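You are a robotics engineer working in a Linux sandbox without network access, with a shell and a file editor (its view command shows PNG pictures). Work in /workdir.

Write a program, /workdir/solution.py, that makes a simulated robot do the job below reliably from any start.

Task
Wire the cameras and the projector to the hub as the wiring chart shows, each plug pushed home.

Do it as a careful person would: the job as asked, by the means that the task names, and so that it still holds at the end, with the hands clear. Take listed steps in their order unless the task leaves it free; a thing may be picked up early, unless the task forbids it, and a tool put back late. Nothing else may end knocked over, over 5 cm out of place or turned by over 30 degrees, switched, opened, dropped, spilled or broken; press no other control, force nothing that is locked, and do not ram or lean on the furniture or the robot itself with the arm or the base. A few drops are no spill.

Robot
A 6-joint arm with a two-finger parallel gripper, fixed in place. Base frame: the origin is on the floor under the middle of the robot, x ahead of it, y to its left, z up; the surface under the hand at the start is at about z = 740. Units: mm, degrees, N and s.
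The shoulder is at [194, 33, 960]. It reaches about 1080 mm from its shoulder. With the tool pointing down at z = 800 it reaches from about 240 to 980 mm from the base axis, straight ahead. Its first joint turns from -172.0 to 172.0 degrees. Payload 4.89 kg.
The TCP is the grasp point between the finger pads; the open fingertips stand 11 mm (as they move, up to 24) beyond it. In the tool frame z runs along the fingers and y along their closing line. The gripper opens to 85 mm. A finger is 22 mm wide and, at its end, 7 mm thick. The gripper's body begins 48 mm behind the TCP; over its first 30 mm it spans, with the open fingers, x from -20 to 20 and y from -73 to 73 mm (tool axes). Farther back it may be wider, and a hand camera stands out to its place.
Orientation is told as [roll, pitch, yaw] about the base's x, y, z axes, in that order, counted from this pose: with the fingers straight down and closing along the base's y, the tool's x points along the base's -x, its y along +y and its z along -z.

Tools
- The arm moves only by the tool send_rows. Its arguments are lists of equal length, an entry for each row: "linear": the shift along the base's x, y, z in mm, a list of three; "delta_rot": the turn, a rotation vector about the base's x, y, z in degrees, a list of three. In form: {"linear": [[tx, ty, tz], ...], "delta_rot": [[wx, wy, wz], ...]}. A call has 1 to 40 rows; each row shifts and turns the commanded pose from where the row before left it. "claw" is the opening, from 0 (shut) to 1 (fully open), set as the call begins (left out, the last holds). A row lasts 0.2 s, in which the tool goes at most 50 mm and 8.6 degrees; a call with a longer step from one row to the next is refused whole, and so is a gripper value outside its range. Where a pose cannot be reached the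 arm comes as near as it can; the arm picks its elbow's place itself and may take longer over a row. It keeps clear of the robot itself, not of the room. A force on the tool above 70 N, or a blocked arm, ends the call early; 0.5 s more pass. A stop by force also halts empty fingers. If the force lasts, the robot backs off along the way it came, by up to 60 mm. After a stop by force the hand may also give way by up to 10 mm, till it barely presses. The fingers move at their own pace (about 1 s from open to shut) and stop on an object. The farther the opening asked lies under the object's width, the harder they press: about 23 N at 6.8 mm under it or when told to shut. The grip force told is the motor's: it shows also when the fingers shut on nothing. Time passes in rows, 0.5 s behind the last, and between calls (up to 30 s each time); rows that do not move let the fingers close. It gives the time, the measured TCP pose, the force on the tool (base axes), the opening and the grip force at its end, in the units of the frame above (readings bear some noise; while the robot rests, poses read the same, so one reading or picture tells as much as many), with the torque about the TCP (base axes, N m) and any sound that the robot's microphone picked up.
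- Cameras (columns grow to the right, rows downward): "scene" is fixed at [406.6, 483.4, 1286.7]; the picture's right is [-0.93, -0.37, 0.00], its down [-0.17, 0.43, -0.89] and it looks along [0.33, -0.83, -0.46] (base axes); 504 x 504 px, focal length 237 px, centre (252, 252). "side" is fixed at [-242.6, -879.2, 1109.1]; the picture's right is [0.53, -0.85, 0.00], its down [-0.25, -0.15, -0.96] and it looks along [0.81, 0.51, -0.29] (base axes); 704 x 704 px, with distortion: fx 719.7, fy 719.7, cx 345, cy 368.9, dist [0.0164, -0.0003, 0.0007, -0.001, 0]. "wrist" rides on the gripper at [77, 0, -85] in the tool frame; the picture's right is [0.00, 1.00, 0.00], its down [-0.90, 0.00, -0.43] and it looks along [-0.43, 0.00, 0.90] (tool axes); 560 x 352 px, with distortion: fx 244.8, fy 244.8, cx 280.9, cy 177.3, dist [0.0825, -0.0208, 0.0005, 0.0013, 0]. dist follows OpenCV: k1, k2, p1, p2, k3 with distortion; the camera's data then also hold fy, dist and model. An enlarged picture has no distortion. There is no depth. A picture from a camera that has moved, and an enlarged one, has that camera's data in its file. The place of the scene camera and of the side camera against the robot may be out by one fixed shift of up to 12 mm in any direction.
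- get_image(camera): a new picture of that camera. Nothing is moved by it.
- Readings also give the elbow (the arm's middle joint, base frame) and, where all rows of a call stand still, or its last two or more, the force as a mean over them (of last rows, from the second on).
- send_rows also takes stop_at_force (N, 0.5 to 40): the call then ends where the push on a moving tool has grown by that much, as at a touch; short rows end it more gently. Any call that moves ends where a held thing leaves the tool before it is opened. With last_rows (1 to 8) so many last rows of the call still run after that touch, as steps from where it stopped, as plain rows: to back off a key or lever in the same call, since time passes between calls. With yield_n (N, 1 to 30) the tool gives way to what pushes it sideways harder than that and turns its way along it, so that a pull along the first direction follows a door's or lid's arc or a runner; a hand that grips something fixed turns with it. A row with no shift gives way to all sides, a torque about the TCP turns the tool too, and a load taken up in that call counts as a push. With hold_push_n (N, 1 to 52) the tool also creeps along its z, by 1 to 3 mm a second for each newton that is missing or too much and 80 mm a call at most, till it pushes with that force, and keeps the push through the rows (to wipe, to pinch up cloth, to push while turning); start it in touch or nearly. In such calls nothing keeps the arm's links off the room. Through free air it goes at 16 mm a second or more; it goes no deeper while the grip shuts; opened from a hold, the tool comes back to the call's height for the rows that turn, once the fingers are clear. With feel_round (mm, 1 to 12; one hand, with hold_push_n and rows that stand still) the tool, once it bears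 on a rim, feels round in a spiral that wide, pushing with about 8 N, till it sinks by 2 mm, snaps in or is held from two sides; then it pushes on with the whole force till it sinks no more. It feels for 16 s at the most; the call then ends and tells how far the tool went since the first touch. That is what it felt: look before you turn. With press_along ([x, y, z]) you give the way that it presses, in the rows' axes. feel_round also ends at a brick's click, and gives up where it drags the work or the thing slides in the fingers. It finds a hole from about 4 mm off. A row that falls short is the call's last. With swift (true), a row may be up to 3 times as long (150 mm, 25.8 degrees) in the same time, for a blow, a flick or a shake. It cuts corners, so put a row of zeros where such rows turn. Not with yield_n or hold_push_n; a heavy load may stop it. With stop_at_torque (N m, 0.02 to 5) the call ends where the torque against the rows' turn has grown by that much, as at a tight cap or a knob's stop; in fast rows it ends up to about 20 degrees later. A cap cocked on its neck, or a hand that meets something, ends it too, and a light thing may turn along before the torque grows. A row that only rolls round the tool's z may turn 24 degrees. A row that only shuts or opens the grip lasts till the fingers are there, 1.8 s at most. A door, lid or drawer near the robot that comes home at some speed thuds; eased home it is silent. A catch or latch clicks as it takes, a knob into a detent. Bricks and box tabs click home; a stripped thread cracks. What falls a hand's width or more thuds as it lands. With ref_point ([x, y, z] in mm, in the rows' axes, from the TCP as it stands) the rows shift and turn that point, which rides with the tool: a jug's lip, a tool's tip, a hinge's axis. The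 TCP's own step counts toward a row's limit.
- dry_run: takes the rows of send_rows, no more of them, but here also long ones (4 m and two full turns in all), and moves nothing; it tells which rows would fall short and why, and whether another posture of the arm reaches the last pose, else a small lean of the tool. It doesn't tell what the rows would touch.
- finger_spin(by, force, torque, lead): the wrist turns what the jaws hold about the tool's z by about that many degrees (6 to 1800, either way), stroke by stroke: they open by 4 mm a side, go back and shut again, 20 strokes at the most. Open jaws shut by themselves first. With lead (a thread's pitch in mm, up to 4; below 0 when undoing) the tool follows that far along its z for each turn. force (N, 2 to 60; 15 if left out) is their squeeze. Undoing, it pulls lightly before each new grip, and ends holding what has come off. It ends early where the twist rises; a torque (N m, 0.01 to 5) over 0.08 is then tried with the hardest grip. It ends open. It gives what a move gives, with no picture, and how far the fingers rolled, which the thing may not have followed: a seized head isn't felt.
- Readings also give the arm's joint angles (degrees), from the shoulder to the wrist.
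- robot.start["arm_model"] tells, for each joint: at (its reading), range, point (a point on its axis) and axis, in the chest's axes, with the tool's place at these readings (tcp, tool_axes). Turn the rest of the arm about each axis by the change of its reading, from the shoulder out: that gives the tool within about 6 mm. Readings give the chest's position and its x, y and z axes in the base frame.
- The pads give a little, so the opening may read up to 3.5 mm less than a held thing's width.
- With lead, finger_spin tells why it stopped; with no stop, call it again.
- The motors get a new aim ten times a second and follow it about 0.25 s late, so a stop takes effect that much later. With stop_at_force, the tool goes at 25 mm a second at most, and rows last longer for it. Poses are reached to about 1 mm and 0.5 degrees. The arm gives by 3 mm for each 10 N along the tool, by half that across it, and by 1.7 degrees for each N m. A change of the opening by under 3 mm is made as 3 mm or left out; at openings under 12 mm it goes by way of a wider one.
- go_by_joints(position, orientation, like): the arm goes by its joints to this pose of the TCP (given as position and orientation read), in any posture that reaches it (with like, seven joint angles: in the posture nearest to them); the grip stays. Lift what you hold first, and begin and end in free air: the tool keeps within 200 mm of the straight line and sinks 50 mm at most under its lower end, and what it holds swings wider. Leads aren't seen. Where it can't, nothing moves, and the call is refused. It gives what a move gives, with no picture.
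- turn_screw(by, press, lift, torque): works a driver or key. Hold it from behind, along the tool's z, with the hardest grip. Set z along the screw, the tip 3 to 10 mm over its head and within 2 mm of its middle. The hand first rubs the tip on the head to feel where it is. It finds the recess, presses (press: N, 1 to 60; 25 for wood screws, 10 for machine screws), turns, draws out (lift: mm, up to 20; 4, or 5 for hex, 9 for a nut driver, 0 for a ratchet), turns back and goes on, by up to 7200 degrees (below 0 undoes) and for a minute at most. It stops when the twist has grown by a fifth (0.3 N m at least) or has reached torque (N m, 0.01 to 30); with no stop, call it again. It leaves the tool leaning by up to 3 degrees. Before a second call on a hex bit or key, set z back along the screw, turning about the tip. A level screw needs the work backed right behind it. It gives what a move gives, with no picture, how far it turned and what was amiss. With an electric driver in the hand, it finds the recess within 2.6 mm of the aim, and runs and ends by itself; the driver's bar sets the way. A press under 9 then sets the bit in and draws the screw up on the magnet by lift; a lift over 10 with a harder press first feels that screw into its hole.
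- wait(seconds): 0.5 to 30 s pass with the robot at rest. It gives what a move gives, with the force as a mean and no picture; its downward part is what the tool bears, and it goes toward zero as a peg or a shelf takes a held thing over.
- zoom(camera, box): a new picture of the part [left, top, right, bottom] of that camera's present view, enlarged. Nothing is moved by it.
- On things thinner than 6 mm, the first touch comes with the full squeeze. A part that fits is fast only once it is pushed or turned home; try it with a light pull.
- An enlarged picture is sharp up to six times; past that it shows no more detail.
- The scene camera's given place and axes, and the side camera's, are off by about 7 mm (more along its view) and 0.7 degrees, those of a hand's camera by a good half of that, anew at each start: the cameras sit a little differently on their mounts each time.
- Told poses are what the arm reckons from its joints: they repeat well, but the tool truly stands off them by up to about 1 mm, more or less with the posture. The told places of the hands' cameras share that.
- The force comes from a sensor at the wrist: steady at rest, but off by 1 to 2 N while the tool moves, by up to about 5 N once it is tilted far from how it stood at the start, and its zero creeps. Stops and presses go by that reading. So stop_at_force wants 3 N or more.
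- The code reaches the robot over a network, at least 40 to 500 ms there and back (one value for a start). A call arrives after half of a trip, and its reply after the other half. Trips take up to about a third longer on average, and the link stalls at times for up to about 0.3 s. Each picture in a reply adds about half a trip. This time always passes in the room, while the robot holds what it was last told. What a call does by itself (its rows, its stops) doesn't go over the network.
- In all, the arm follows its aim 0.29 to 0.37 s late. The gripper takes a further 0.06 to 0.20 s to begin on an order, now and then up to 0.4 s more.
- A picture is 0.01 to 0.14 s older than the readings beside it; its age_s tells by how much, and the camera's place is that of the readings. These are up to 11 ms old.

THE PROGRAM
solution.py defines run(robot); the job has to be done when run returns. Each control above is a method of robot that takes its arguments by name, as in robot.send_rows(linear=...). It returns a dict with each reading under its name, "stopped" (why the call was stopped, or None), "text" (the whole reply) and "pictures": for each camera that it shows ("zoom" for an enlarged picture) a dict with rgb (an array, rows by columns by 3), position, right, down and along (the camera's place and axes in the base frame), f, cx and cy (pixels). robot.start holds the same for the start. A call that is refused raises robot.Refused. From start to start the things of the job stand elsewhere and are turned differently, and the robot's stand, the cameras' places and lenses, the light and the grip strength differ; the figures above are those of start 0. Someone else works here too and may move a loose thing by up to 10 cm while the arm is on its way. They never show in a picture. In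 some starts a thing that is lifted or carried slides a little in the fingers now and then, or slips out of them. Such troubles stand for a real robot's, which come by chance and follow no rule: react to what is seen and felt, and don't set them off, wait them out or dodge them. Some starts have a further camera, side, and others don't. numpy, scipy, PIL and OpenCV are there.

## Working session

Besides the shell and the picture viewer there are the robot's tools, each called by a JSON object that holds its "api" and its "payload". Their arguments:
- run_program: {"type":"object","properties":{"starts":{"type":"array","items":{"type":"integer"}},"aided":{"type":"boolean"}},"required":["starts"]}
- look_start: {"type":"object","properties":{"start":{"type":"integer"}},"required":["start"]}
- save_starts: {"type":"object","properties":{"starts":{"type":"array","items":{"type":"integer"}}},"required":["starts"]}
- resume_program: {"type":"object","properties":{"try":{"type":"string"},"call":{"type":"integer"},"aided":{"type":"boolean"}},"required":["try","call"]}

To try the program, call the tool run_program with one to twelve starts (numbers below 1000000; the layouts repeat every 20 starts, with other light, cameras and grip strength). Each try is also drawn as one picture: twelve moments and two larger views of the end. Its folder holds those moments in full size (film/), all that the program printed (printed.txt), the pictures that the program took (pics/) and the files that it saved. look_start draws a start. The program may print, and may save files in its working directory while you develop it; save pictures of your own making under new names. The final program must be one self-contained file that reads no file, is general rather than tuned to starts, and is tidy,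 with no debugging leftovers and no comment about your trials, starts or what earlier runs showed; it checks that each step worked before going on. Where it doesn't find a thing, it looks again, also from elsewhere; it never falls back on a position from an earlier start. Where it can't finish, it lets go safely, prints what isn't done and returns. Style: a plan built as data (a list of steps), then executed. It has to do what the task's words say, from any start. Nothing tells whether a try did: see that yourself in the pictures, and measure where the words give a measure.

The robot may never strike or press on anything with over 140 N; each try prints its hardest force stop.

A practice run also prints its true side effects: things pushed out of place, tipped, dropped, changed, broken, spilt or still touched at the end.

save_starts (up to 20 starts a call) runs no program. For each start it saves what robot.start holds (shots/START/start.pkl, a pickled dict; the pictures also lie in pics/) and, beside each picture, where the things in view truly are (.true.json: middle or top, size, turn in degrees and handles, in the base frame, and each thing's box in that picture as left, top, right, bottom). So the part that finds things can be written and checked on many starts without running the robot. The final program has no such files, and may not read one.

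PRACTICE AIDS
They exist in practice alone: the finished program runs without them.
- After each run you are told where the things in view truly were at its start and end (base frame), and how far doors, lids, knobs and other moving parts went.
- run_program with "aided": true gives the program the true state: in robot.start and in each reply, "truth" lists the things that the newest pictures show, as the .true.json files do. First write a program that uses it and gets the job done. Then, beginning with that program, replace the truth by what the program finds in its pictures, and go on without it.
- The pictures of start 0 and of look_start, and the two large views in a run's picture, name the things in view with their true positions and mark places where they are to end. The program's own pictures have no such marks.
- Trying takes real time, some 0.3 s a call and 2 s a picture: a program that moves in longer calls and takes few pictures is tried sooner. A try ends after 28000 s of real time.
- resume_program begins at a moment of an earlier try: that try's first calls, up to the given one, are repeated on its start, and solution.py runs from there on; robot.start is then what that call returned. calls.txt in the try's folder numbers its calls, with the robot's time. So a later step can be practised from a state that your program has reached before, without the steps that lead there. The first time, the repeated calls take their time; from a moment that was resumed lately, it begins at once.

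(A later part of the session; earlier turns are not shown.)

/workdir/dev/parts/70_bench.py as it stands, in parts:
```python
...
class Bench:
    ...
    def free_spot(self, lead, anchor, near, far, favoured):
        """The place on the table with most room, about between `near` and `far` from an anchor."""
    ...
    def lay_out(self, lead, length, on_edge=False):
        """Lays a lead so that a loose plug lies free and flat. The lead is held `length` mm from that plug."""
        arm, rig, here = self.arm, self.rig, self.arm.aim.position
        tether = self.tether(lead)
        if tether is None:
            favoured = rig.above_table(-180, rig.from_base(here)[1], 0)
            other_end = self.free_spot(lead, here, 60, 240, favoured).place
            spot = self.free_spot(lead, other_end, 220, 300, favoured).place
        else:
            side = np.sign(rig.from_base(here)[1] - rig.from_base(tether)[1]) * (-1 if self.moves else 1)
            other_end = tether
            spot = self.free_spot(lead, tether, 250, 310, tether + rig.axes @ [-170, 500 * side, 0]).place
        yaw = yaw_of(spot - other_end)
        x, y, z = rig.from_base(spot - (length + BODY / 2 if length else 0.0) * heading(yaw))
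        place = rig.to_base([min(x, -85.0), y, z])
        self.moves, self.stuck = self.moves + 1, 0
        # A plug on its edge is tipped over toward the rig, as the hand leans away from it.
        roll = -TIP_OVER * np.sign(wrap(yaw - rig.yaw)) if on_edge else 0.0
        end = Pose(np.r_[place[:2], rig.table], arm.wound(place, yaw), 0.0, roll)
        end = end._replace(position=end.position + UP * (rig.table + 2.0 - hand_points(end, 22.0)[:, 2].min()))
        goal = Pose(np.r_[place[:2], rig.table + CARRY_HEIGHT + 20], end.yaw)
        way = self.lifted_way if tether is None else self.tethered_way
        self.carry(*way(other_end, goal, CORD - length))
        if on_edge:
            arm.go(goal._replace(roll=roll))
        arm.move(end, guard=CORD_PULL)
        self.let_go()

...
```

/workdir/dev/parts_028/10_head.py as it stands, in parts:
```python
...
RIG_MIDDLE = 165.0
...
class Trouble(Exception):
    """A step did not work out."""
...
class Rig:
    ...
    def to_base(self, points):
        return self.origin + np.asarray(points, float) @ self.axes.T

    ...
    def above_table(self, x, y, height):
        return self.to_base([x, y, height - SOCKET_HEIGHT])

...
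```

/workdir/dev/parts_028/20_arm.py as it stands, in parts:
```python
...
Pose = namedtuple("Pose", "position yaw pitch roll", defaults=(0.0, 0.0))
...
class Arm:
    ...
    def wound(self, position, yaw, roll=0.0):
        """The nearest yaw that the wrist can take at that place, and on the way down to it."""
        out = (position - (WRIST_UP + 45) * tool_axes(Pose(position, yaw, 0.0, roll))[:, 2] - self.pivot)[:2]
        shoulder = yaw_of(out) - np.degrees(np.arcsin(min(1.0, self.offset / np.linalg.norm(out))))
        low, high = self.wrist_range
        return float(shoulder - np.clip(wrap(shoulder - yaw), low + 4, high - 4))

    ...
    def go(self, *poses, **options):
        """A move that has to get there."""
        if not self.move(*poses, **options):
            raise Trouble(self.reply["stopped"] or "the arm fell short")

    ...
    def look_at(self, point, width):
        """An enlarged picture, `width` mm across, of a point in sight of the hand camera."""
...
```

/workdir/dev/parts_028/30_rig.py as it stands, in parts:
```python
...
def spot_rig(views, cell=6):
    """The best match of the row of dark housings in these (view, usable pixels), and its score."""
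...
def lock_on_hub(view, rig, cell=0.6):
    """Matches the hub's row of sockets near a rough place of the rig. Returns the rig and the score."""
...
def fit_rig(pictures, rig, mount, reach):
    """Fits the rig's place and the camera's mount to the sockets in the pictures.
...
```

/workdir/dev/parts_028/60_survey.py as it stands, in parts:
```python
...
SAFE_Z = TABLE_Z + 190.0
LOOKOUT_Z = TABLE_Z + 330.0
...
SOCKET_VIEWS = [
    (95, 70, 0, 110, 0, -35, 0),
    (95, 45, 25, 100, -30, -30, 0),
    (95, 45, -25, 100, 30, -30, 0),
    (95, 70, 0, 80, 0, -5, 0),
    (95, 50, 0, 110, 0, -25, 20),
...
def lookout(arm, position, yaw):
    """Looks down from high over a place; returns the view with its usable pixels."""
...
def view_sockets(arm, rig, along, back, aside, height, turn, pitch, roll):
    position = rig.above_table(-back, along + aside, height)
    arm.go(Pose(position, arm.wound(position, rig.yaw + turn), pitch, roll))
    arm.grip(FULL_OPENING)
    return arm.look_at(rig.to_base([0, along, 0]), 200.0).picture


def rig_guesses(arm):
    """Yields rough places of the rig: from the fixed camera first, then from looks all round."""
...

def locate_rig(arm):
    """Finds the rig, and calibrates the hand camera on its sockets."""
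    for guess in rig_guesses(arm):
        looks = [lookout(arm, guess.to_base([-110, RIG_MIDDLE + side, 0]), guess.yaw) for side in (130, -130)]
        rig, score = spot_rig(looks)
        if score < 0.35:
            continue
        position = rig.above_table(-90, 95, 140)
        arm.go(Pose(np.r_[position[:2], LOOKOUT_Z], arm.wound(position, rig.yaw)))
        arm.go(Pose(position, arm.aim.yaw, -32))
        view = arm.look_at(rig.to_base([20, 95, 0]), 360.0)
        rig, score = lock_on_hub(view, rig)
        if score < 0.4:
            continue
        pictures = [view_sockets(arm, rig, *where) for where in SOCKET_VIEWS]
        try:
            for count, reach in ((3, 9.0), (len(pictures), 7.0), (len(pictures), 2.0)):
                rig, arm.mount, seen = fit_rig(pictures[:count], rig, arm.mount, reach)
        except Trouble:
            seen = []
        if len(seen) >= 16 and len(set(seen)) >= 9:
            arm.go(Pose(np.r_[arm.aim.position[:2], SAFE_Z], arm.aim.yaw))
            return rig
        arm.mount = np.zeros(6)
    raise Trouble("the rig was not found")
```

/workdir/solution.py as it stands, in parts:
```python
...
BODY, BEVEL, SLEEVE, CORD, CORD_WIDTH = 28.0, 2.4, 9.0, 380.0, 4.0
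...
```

```bash
cd /workdir; grep -v '^     ' runs/029_start187/log.txt | grep -E 'blue|TROUBLE|TEXT|RELOC|FORCED' | grep -v 'heard: snap' | sed 's/np.float64//' | cut -c1-170 | awk '/thud/{c++} {print} c>=1 && /anywhere/{n++} n>=2{exit}' | tail -50
```

```text
[82 177s] FORCED HUB POWER
[94 234s] lay_out RELOCATED ('red', 0.0) at [-125.0, 286.0, 76.0]
[126 331s] FORCED PROJECTOR POWER
[138 389s] lay_out RELOCATED ('red', 0.0) at [-176.0, 115.0, 76.0]
[240 607s] FORCED pull white 2
[261 678s] lay_out RELOCATED ('white', (118.394051271791)) at [-150.0, 221.0, 76.0]
[344 877s] lay_out RELOCATED ('white', 0.0, True) at [-189.0, 61.0, 68.0]
[373 939s] FORCED HUB VIDEO
[384 979s] lay_out RELOCATED ('white', 0.0) at [-215.0, 508.0, 76.0]
[466 1204s] FORCED HUB SYNC A
[478 1262s] lay_out RELOCATED ('yellow', 0.0) at [-199.0, 301.0, 76.0]
[533 1399s] FORCED pull purple 1
[554 1469s] lay_out RELOCATED ('purple', (102.43920972265651)) at [-176.0, -33.0, 76.0]
[631 1654s] FORCED HUB SYNC B
[642 1683s] lay_out RELOCATED ('purple', 0.0) at [-169.0, 81.0, 76.0]
[721 1889s] FORCED HUB DATA B
[733 1947s] lay_out RELOCATED ('green', 0.0) at [-180.0, -183.0, 76.0]
[865 2232s] FORCED CAMERA A SYNC
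[876 2258s] lay_out RELOCATED ('yellow', 0.0) at [-138.0, 445.0, 76.0]
[930 2356s] loose_ends blue([-217.0, 212.0, 5.5] y72 p0.0 r0.0)>HUB DATA A blue([-235.0, 216.0, 5.5] y66 p0.0 r0.0)>CAMERA A DATA
[930 2356s] FORCED pull blue 2
[951 2418s] lay_out RELOCATED ('blue', 190.0) at [-198.0, 70.0, 76.0]
[952 2418s] TEXT heard: thud, thud, thud
[960 2432s] pull_out TROUBLE the blue lead cannot be taken anywhere
[972 2451s] pull_out TROUBLE the blue lead cannot be taken anywhere
```

```bash
cd /workdir && awk '/^\[930 /,/^\[952 /' runs/029_start187/log.txt | cut -c1-170; grep -v '^     ' runs/029_start199/log.txt | grep -E 'TROUBLE|TEXT|RELOC|FORCED|None' | grep -v 'heard: snap' | grep -vE 'pull_out TROUBLE (the|some)' | sed 's/np.float64//' | cut -c1-130; ls runs/029_start187/map_09[0-6]*; python3 - <<'E'
import cv2,numpy as np,glob
ims=[cv2.imread(f)[60:,60:950] for f in sorted(glob.glob('/workdir/runs/029_start187/map_09[0-6]*'))[-2:]]
cv2.imwrite('/workdir/pics/m.png',cv2.resize(np.hstack(ims),None,fx=0.7,fy=0.7,interpolation=cv2.INTER_AREA))
E
```

```text
[930 2356s] survey 
[930 2356s] loose_ends blue([-217.0, 212.0, 5.5] y72 p0.0 r0.0)>HUB DATA A blue([-235.0, 216.0, 5.5] y66 p0.0 r0.0)>CAMERA A DATA
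[930 2356s] FORCED pull blue 2
[930 2356s] least_crowded [-307.0, 48.0, 24.0] y-49 p0 r0 open 14 crowd 0.000
[933 2362s] least_crowded [-308.0, 49.0, 24.0] y-51 p0 r0 open 14 crowd 0.000
[933 2362s] cord width 3.92 lift 0
     . 937 send [-307.84, 49.72, 23.84] [-0.3, 0.1, -51.0] F [-0.5, 0.4, 0.6] w 14.0 stopped in row 7: the force on the tool changed by as much as was asked; the commande
[941 2379s] take [-308.0, 49.0, 24.0] y-51 p0 r0 open 14 felt -0.16 w 3.2
[941 2379s] lifted_way [-203.0, 85.0, 5.0] room 60
[951 2418s] lay_out RELOCATED ('blue', 190.0) at [-198.0, 70.0, 76.0]
[952 2418s] TEXT heard: thud, thud, thud
[61 90s] least_crowded None
[129 243s] FORCED HUB POWER
[140 269s] lay_out RELOCATED ('red', 0.0) at [-145.0, 77.0, 76.0]
[198 367s] FORCED pull white 2
[219 434s] lay_out RELOCATED ('white', (120.24215838303306)) at [-157.0, 219.0, 80.0]
[252 533s] FORCED PROJECTOR VIDEO
[264 590s] lay_out RELOCATED ('white', 0.0) at [-180.0, 112.0, 76.0]
[335 750s] pick None
[345 773s] lay_out RELOCATED ('white', 0.0, True) at [-162.0, 398.0, 122.0]
[368 814s] pick None
[378 860s] lay_out RELOCATED ('white', 0.0, True) at [-175.0, -164.0, 68.0]
[403 896s] inspect None
[418 927s] take TROUBLE something is in the fingers' way
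[437 954s] inspect None
[461 1018s] lay_out RELOCATED ('white', (82.25108649454528)) at [-106.0, 316.0, 78.0]
[484 1060s] pick None
[494 1098s] lay_out RELOCATED ('white', 0.0, True) at [-175.0, -164.0, 68.0]
[510 1127s] inspect None
[524 1155s] pick None
[534 1197s] lay_out RELOCATED ('white', 0.0, True) at [-161.0, 398.0, 124.0]
[568 1258s] in_hand TROUBLE the plug has slid in the fingers
[568 1258s] insert TROUBLE the plug has slid in the fingers
[579 1301s] lay_out RELOCATED ('white', 0.0) at [-151.0, -174.0, 76.0]
[591 1323s] inspect None
[660 1509s] FORCED HUB SYNC A
[672 1566s] lay_out RELOCATED ('yellow', 0.0) at [-206.0, 327.0, 76.0]
[731 1694s] FORCED pull purple 1
[753 1764s] lay_out RELOCATED ('purple', (71.38681306863532)) at [-166.0, 27.0, 76.0]
[785 1856s] FORCED CAMERA B SYNC
[797 1913s] lay_out RELOCATED ('purple', 0.0) at [-180.0, 87.0, 76.0]
[925 2221s] FORCED CAMERA B DATA
[937 2278s] lay_out RELOCATED ('green', 0.0) at [-178.0, 112.0, 76.0]
[967 2371s] FORCED HUB DATA B
[979 2428s] lay_out RELOCATED ('green', 0.0) at [-201.0, -182.0, 76.0]
[1050 2586s] pick None
[1060 2609s] lay_out RELOCATED ('green', 0.0, True) at [-186.0, -169.0, 68.0]
[1083 2650s] pick None
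[1093 2692s] lay_out RELOCATED ('green', 0.0, True) at [-139.0, 331.0, 116.0]
[1128 2765s] lay_out RELOCATED ('green', (168.0199439579976)) at [-96.0, -38.0, 76.0]
[1145 2789s] least_crowded None
[1158 2816s] TEXT heard: pop
[1167 2843s] lay_out RELOCATED ('green', (57.28686133221856)) at [-163.0, -126.0, 76.0]
[1193 2884s] pick None
[1203 2920s] lay_out RELOCATED ('green', 0.0, True) at [-191.0, 307.0, 98.0]
[1251 3011s] lay_out RELOCATED ('green', 190.0) at [-85.0, -18.0, 76.0]
[1373 3220s] FORCED pull blue 2
[1392 3280s] lay_out RELOCATED ('blue', 190.0) at [-180.0, 55.0, 76.0]
[1416 3320s] pick None
[1427 3370s] lay_out RELOCATED ('blue', 0.0, True) at [-222.0, 192.0, 121.0]
[1458 3461s] FORCED CAMERA A DATA
[1470 3518s] lay_out RELOCATED ('blue', 0.0) at [-231.0, 258.0, 76.0]
[1541 3668s] pick None
[1551 3693s] lay_out RELOCATED ('blue', 0.0, True) at [-254.0, 337.0, 68.0]
[1576 3735s] pick None
[1586 3759s] lay_out RELOCATED ('blue', 0.0, True) at [-253.0, 353.0, 68.0]
[1625 3842s] lay_out RELOCATED ('blue', (116.90303778114937)) at [-133.0, 393.0, 76.0]
[1648 3883s] pick None
[1658 3915s] lay_out RELOCATED ('blue', 0.0, True) at [-236.0, 224.0, 107.0]
[1689 3980s] FORCED HUB DATA A
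[1700 4008s] lay_out RELOCATED ('blue', 0.0) at [-233.0, 309.0, 76.0]
[1720 4043s] inspect None
[1738 4087s] lay_out RELOCATED ('blue', (123.30922185369387)) at [-128.0, 358.0, 76.0]
[1756 4120s] take TROUBLE something is in the fingers' way
[1756 4120s] pick TROUBLE something is in the fingers' way
[1775 4147s] inspect None
[1781 4155s] least_crowded None
[1797 4185s] lay_out TROUBLE the lead is caught, or the arm cannot get there
[1798 4185s] TEXT heard: pop
[1859 4299s] gap CAMERA A DATA None
[1889 4334s] gap HUB DATA B None
[1908 4358s] gap CAMERA A DATA None
[1926 4386s] least_crowded None
[1941 4411s] inspect None
[1947 4420s] least_crowded None
[1967 4466s] lay_out RELOCATED ('blue', 190.0) at [-85.0, 291.0, 79.0]
[1979 4486s] inspect None
[1985 4495s] least_crowded None
[2017 4558s] bring TROUBLE the lead is caught, or the arm cannot get there
[2044 4605s] take TROUBLE the fingers shut to 0.0 mm instead of 4 mm
[2072 4656s] bring TROUBLE the lead is caught, or the arm cannot get there
[2104 4719s] bring TROUBLE the lead is caught, or the arm cannot get there
[2139 4803s] lay_out RELOCATED ('blue', (70.0628162374278)) at [-111.0, -24.0, 76.0]
[2157 4836s] inspect None
[2178 4892s] lay_out RELOCATED ('blue', (108.7372481349899)) at [-99.0, 367.0, 78.0]
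[2195 4916s] least_crowded None
[2215 4972s] lay_out RELOCATED ('blue', (31.812464245632615)) at [-123.0, -60.0, 76.0]
[2227 4990s] gap HUB DATA B None
[2245 5018s] least_crowded None
[2251 5031s] inspect None
[2271 5084s] lay_out RELOCATED ('green', (75.06050495803179)) at [-182.0, 70.0, 76.0]
[2329 5189s] gap CAMERA A DATA None
[2371 5241s] gap CAMERA A DATA None
[2397 5288s] pick None
[2407 5322s] lay_out RELOCATED ('blue', 0.0, True) at [-163.0, -95.0, 68.0]
[2422 5347s] least_crowded None
[2428 5358s] inspect None
[2447 5393s] inspect None
[2454 5404s] least_crowded None
[2485 5458s] inspect None
[2501 5491s] bring TROUBLE the lead has slipped out of the fingers
[2531 5541s] bring TROUBLE the lead has slipped out of the fingers
[2558 5594s] TEXT heard: pop
[2563 5612s] lay_out RELOCATED ('blue', (60.916014411395835)) at [-114.0, 412.0, 76.0]
[2653 5759s] gap HUB DATA A None
[2683 5796s] gap HUB DATA A None
runs/029_start187/map_0930.png
runs/029_start187/map_0960.png
```

View /workdir/pics/m.png

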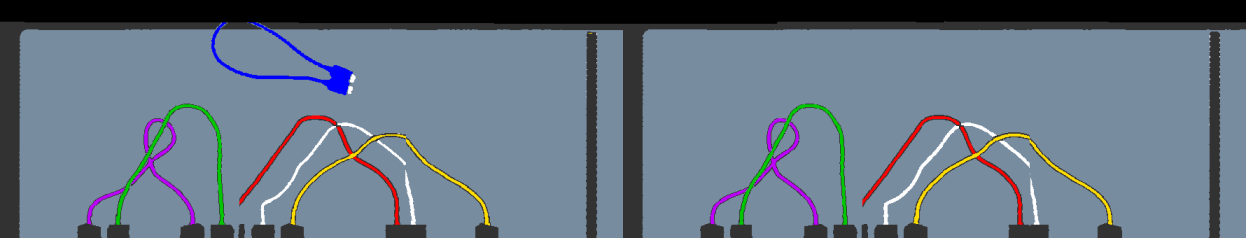

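```bash
cd /workdir && for r in 198 183 181 185; do echo == $r; grep -v '^     ' runs/029_start$r/log.txt | grep -E 'TROUBLE|TEXT|RELOC|None' | grep -v 'heard: snap' | grep -vE 'pull_out TROUBLE (the|some)|least_crowded|insert TROUBLE' | sed 's/np.float64//; s/lay_out RELOCATED//; s/\(\.[0-9]\)[0-9]*/\1/g' | cut -c1-90 | paste - - ; done
```

```text
== 198
[89 200s]  ('red', 0.0) at [-96.0, 211.0, 76.0]	[216 455s]  ('white', (120.0)) at [-160.0, 292.0, 76.0]
[258 605s]  ('white', 0.0) at [-238.0, 333.0, 76.0]	[300 741s]  ('white', 0.0) at [-110.0, 508.0, 76.0]
[369 888s] pick None	[379 920s]  ('white', 0.0, True) at [-254.0, 336.0, 68.0]
[432 1022s]  ('white', 190.0) at [-85.0, 49.0, 77.0]	[571 1310s]  ('purple', (72.7)) at [-209.0, -18.0, 76.0]
[615 1447s]  ('purple', 0.0) at [-110.0, -182.0, 76.0]	[707 1634s]  ('purple', 0.0) at [-209.0, -182.0, 76.0]
[846 1916s]  ('green', 0.0) at [-237.0, -152.0, 79.0]	[920 2032s] take TROUBLE the fingers shut to 6.0 mm instead of 4 mm
[967 2176s]  ('blue', 0.0) at [-91.0, 213.0, 76.0]	[1106 2430s]  ('yellow', 0.0) at [-154.0, 439.0, 76.0]
== 183
[74 153s]  ('red', (71.5)) at [-215.0, 232.0, 76.0]	[118 311s]  ('red', 0.0) at [-237.0, 490.0, 76.0]
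[261 689s]  ('white', 0.0) at [-212.0, 112.0, 76.0]	[294 791s] in_hand TROUBLE the plug has slid in the fingers
[306 850s]  ('white', 0.0) at [-211.0, 111.0, 76.0]	[392 1058s]  ('white', 0.0) at [-154.0, 45.0, 78.0]
[467 1225s]  ('yellow', (124.1)) at [-163.0, -13.0, 78.0]	[561 1510s]  ('purple', 0.0) at [-180.0, 86.0, 76.0]
[649 1724s]  ('purple', 0.0) at [-215.0, 119.0, 76.0]	[726 1890s]  ('green', 190.0) at [-230.0, 449.0, 76.0]
[818 2119s]  ('green', 0.0) at [-228.0, 148.0, 76.0]	[922 2382s]  ('blue', 0.0) at [-231.0, 251.0, 76.0]
[1057 2679s]  ('yellow', 0.0) at [-161.0, 436.0, 76.0]	
== 181
[74 143s]  ('red', (66.8)) at [-165.0, -68.0, 76.0]	[118 290s]  ('red', 0.0) at [-152.0, -52.0, 76.0]
[259 617s]  ('white', 0.0) at [-215.0, 346.0, 76.0]	[349 813s]  ('white', 0.0) at [-216.0, 367.0, 76.0]
[428 974s]  ('yellow', (96.7)) at [-120.0, 89.0, 77.0]	[518 1232s]  ('purple', 0.0) at [-159.0, 86.0, 76.0]
[610 1427s]  ('purple', 0.0) at [-165.0, 94.0, 76.0]	[689 1578s]  ('green', 190.0) at [-143.0, 297.0, 78.0]
[779 1784s]  ('green', 0.0) at [-155.0, -182.0, 76.0]	[877 1953s]  ('yellow', 0.0) at [-138.0, 445.0, 76.0]
[1018 2218s]  ('blue', 0.0) at [-135.0, 484.0, 76.0]	
== 185
[130 254s]  ('red', 0.0) at [-109.0, 378.0, 76.0]	[206 414s]  ('white', (121.4)) at [-117.0, 317.0, 76.0]
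[257 586s]  ('white', 0.0) at [-121.0, 39.0, 76.0]	[398 956s]  ('yellow', 0.0) at [-158.0, 318.0, 76.0]
[476 1156s]  ('purple', (68.3)) at [-149.0, -109.0, 76.0]	[520 1304s]  ('purple', 0.0) at [-110.0, -182.0, 76.0]
[659 1670s]  ('green', 0.0) at [-237.0, -170.0, 76.0]	[747 1879s]  ('green', 0.0) at [-230.0, -182.0, 76.0]
[878 2130s]  ('blue', 190.0) at [-184.0, 67.0, 76.0]	[922 2291s]  ('blue', 0.0) at [-152.0, 403.0, 76.0]
[945 2329s] pick None	[956 2383s]  ('blue', 0.0, True) at [-205.0, 46.0, 34.0]
[998 2532s]  ('blue', 0.0) at [-231.0, 241.0, 76.0]	[1021 2571s] pick None
[1032 2628s]  ('blue', 0.0, True) at [-200.0, 76.0, 68.0]	[1103 2792s] pick None
[1113 2816s]  ('blue', 0.0, True) at [-163.0, 475.0, 68.0]	[1134 2855s] pick None
[1144 2895s]  ('blue', 0.0, True) at [-245.0, 0.0, 59.0]	
```

```bash
cd /workdir && python3 - <<'E'
def sub(f,a,b):
    s=open(f).read(); assert s.count(a)==1,(f,a,s.count(a)); open(f,'w').write(s.replace(a,b))
B='dev/parts/70_bench.py'
sub(B,'''            spot = self.free_spot(lead, other_end, 220, 300, favoured).place
''','''            spot = self.free_spot(lead, other_end, 220, 300, favoured).place
            if length >= CORD / 2:
                length = 0.0  # held about its middle, it is laid with both ends trailing
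''')
E
sed -n '/def lay_out/,/def cord_holds/p' dev/parts/70_bench.py; dev/build.sh; awk 'length>120' solution.py; wc solution.py
```

```text
    def lay_out(self, lead, length, on_edge=False):
        """Lays a lead so that a loose plug lies free and flat. The lead is held `length` mm from that plug."""
        arm, rig, here = self.arm, self.rig, self.arm.aim.position
        tether = self.tether(lead)
        if tether is None:
            favoured = rig.above_table(-180, rig.from_base(here)[1], 0)
            other_end = self.free_spot(lead, here, 60, 240, favoured).place
            spot = self.free_spot(lead, other_end, 220, 300, favoured).place
            if length >= CORD / 2:
                length = 0.0  # held about its middle, it is laid with both ends trailing
        else:
            side = np.sign(rig.from_base(here)[1] - rig.from_base(tether)[1]) * (-1 if self.moves else 1)
            other_end = tether
            spot = self.free_spot(lead, tether, 250, 310, tether + rig.axes @ [-170, 500 * side, 0]).place
        yaw = yaw_of(spot - other_end)
        x, y, z = rig.from_base(spot - (length + BODY / 2 if length else 0.0) * heading(yaw))
        place = rig.to_base([min(x, -85.0), y, z])
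        self.moves, self.stuck = self.moves + 1, 0
        # A plug on its edge is tipped over toward the rig, as the hand leans away from it.
        roll = -TIP_OVER * np.sign(wrap(yaw - rig.yaw)) if on_edge else 0.0
        end = Pose(np.r_[place[:2], rig.table], arm.wound(place, yaw), 0.0, roll)
        end = end._replace(position=end.position + UP * (rig.table + 2.0 - hand_points(end, 22.0)[:, 2].min()))
        goal = Pose(np.r_[place[:2], rig.table + CARRY_HEIGHT + 20], end.yaw)
        way = self.lifted_way if tether is None else self.tethered_way
        self.carry(*way(other_end, goal, CORD - length))
        if on_edge:
            arm.go(goal._replace(roll=roll))
        arm.move(end, guard=CORD_PULL)
        self.let_go()

    def cord_holds(self, lead, rough):
 1572  9314 76165 solution.py
```

```bash
cd /workdir && grep -E -B4 'RELOCATED.*True' runs/029_start199/log.txt runs/029_start185/log.txt runs/029_start198/log.txt -h | grep -E '^     \.|RELOC' | sed 's/np.float64//' | cut -c1-175 | awk '/RELOC/{print prev; print $0} {prev=$0}' | cut -c1-170
```

```text
     . 331 send [-182.13, 355.7, 25.21] [0.4, -5.0, 156.9] F [-0.0, 0.6, -0.1] w 21.6 stopped in row 9: the force on the tool changed by as much as was asked; the command
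[345 773s] lay_out RELOCATED ('white', 0.0, True) at [-162.0, 398.0, 122.0]
     . 364 send [-108.82, 392.99, 24.21] [-0.1, 0.1, 147.5] F [-0.5, 0.4, -0.1] w 21.6 stopped in row 9: the force on the tool changed by as much as was asked; the comman
[378 860s] lay_out RELOCATED ('white', 0.0, True) at [-175.0, -164.0, 68.0]
     . 480 send [-127.11, 181.7, 24.31] [-0.1, 0.1, -134.0] F [-0.1, 0.5, -0.3] w 22.5 stopped in row 9: the force on the tool changed by as much as was asked; the comman
[494 1098s] lay_out RELOCATED ('white', 0.0, True) at [-175.0, -164.0, 68.0]
     . 520 send [-129.08, -122.92, 27.41] [0.1, 0.0, -108.2] F [-0.6, 0.6, 0.1] w 22.1 stopped in row 6: the force on the tool changed by as much as was asked; the comman
[534 1197s] lay_out RELOCATED ('white', 0.0, True) at [-161.0, 398.0, 124.0]
     . 1046 send [-199.55, -193.03, 24.41] [0.0, -0.1, -133.8] F [-0.5, -0.4, -0.3] w 20.8 stopped in row 9: the force on the tool changed by as much as was asked; the co
[1060 2609s] lay_out RELOCATED ('green', 0.0, True) at [-186.0, -169.0, 68.0]
     . 1079 send [-140.72, -192.43, 24.01] [-0.3, -0.1, -119.3] F [-0.3, -0.7, -0.6] w 21.6 stopped in row 9: the force on the tool changed by as much as was asked; the c
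[1093 2692s] lay_out RELOCATED ('green', 0.0, True) at [-139.0, 331.0, 116.0]
     . 1189 send [-231.04, 13.43, 26.91] [-14.4, -0.5, 101.2] F [-0.8, -0.6, -0.5] w 16.4 stopped in row 9: the force on the tool changed by as much as was asked; the com
[1203 2920s] lay_out RELOCATED ('green', 0.0, True) at [-191.0, 307.0, 98.0]
     . 1412 send [-171.09, 40.61, 24.51] [0.2, -0.1, 82.7] F [-0.6, -0.4, -1.0] w 21.2 stopped in row 8: the force on the tool changed by as much as was asked; the comman
[1427 3370s] lay_out RELOCATED ('blue', 0.0, True) at [-222.0, 192.0, 121.0]
     . 1537 send [-217.73, 280.72, 24.51] [0.2, 0.1, -75.8] F [-0.8, -0.8, -0.7] w 21.2 stopped in row 8: the force on the tool changed by as much as was asked; the comma
[1551 3693s] lay_out RELOCATED ('blue', 0.0, True) at [-254.0, 337.0, 68.0]
     . 1572 send [-241.64, 290.19, 27.61] [19.9, -0.4, -107.3] F [-0.9, -0.2, -0.3] w 16.4 stopped in row 9: the force on the tool changed by as much as was asked; the co
[1586 3759s] lay_out RELOCATED ('blue', 0.0, True) at [-253.0, 353.0, 68.0]
     . 1644 send [-131.58, 511.0, 24.41] [0.3, 0.1, 77.4] F [-0.1, -0.8, -1.1] w 20.8 stopped in row 8: the force on the tool changed by as much as was asked; the command
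[1658 3915s] lay_out RELOCATED ('blue', 0.0, True) at [-236.0, 224.0, 107.0]
     . 2393 send [-158.19, 119.04, 24.51] [0.1, -0.1, 162.0] F [-1.3, -0.9, -1.5] w 20.8 stopped in row 9: the force on the tool changed by as much as was asked; the comm
[2407 5322s] lay_out RELOCATED ('blue', 0.0, True) at [-163.0, -95.0, 68.0]
     . 941 send [-236.54, 211.21, 24.15] [-0.2, 0.1, -27.0] F [0.1, -0.2, 0.3] w 20.5 stopped in row 9: the force on the tool changed by as much as was asked; the command
[956 2383s] lay_out RELOCATED ('blue', 0.0, True) at [-205.0, 46.0, 34.0]
     . 1017 send [-235.54, 241.33, 24.05] [-0.1, 0.1, -73.7] F [0.0, 0.1, 0.0] w 20.9 stopped in row 7: the force on the tool changed by as much as was asked; the command
[1032 2628s] lay_out RELOCATED ('blue', 0.0, True) at [-200.0, 76.0, 68.0]
     . 1099 send [-193.18, 447.37, 26.85] [10.1, -4.2, 151.9] F [0.6, -0.3, -0.2] w 16.6 stopped in row 9: the force on the tool changed by as much as was asked; the comm
[1113 2816s] lay_out RELOCATED ('blue', 0.0, True) at [-163.0, 475.0, 68.0]
[1113 2816s] lay_out RELOCATED ('blue', 0.0, True) at [-163.0, 475.0, 68.0]
[1144 2895s] lay_out RELOCATED ('blue', 0.0, True) at [-245.0, 0.0, 59.0]
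[1144 2895s] lay_out RELOCATED ('blue', 0.0, True) at [-245.0, 0.0, 59.0]
[379 920s] lay_out RELOCATED ('white', 0.0, True) at [-254.0, 336.0, 68.0]
```

```bash
cd /workdir && S=0.42 C=4 PACK=1 python3 - <<'E'
import glob,cv2,numpy as np,os
def sel(r,a,b): return [f for f in sorted(glob.glob('/workdir/runs/029_start%d/map_*.png'%r)) if a<=int(f[-8:-4])<=b]
fs=sel(199,310,600)[:8]+sel(199,1030,1270)[:8]+sel(185,930,1170)[:8]
ims=[]
for f in fs:
    im=cv2.imread(f)[60:,60:950]; im=cv2.resize(im,None,fx=0.42,fy=0.42,interpolation=cv2.INTER_AREA)
    cv2.putText(im,f.split('start')[1][:3]+':'+f[-8:-4],(3,im.shape[0]-4),0,0.45,(0,0,255),1); ims.append(np.pad(im,((0,2),(0,2),(0,0))))
while len(ims)%4: ims.append(np.zeros_like(ims[0]))
cv2.imwrite('/workdir/pics/m.png',np.vstack([np.hstack(ims[i:i+4]) for i in range(0,len(ims),4)]))
E
```

```text
(no output)
```

View /workdir/pics/m.png

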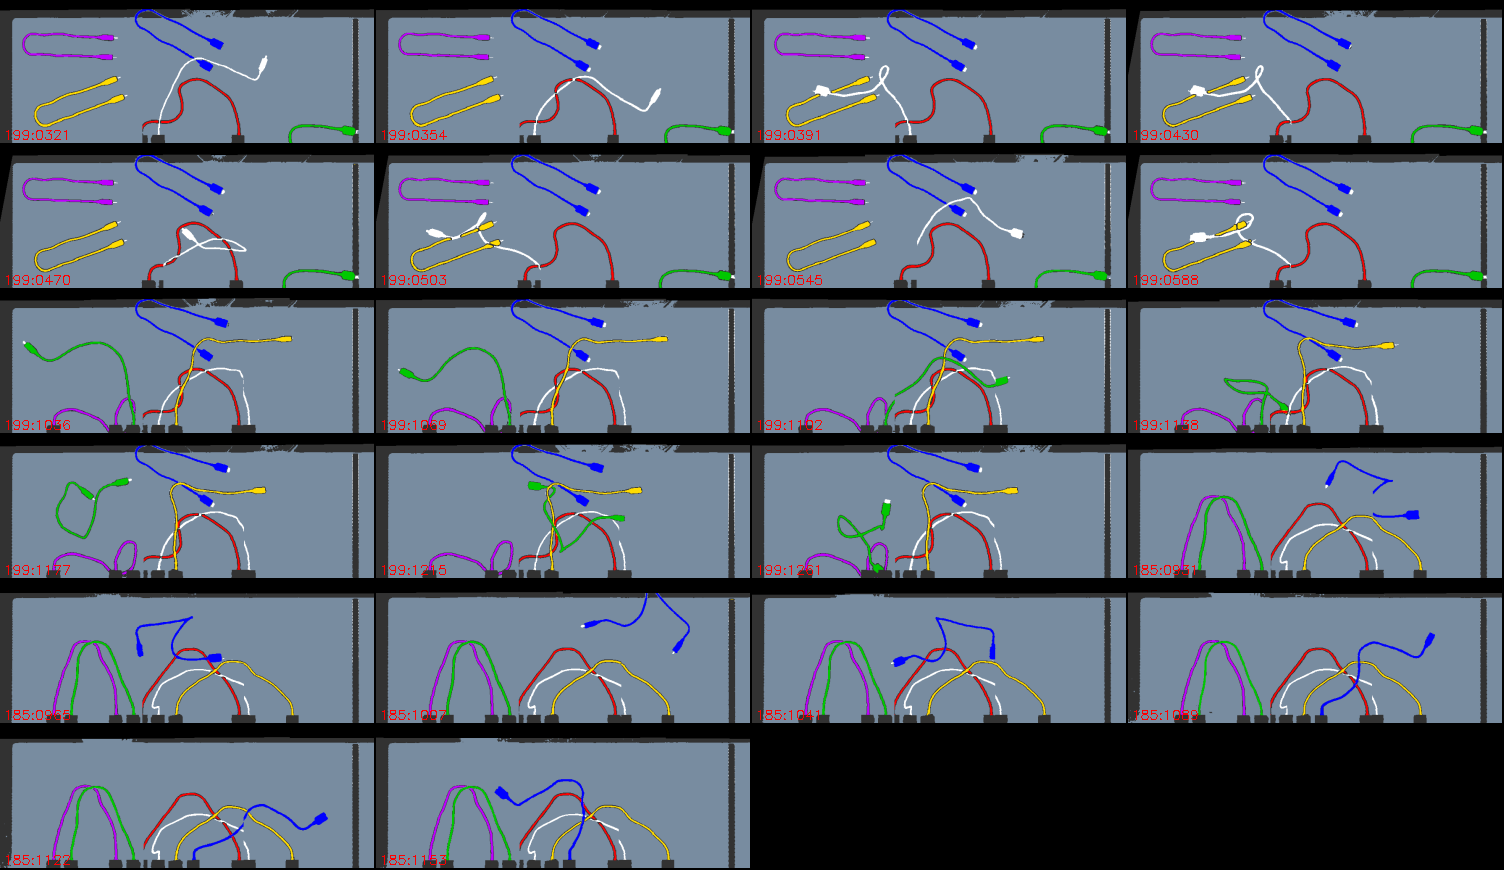

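```bash
cd /workdir && python3 - <<'E'
def sub(f,a,b):
    s=open(f).read(); assert s.count(a)==1,(f,a,s.count(a)); open(f,'w').write(s.replace(a,b))
F='dev/parts/60_survey.py'
s=open(F).read()
i=s.index('def locate_rig(arm):')
s=s[:i]+'''def close_in(arm, guess):
    """Finds the rig near a rough place, and calibrates the hand camera on its sockets."""
    looks = [lookout(arm, guess.to_base([-110, RIG_MIDDLE + side, 0]), guess.yaw) for side in (130, -130)]
    rig, score = spot_rig(looks)
    if score < 0.35:
        raise Trouble("the rig is not where it seemed to be")
    position = rig.above_table(-90, 95, 140)
    arm.go(Pose(np.r_[position[:2], LOOKOUT_Z], arm.wound(position, rig.yaw)))
    arm.go(Pose(position, arm.aim.yaw, -32))
    rig, score = lock_on_hub(arm.look_at(rig.to_base([20, 95, 0]), 360.0), rig)
    if score < 0.4:
        raise Trouble("the hub is not in sight")
    pictures, mount = [view_sockets(arm, rig, *where) for where in SOCKET_VIEWS], arm.mount
    for count, reach in ((3, 9.0), (len(pictures), 7.0), (len(pictures), 2.0)):
        rig, mount, seen = fit_rig(pictures[:count], rig, mount, reach)
    if len(seen) < 16 or len(set(seen)) < 9:
        raise Trouble("too few sockets were made out")
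    arm.go(Pose(np.r_[arm.aim.position[:2], SAFE_Z], arm.aim.yaw))
    arm.mount = mount
    return rig


def locate_rig(arm):
    for guess in rig_guesses(arm):
        try:
            return close_in(arm, guess)
        except Trouble as trouble:
            print(f"Trouble: {trouble}")
    raise Trouble("the rig was not found")
'''
open(F,'w').write(s)
E
dev/build.sh dev/x_debug.py; rm -rf dev/parts_030; cp -r dev/parts dev/parts_030
```

```text
(no output)
```

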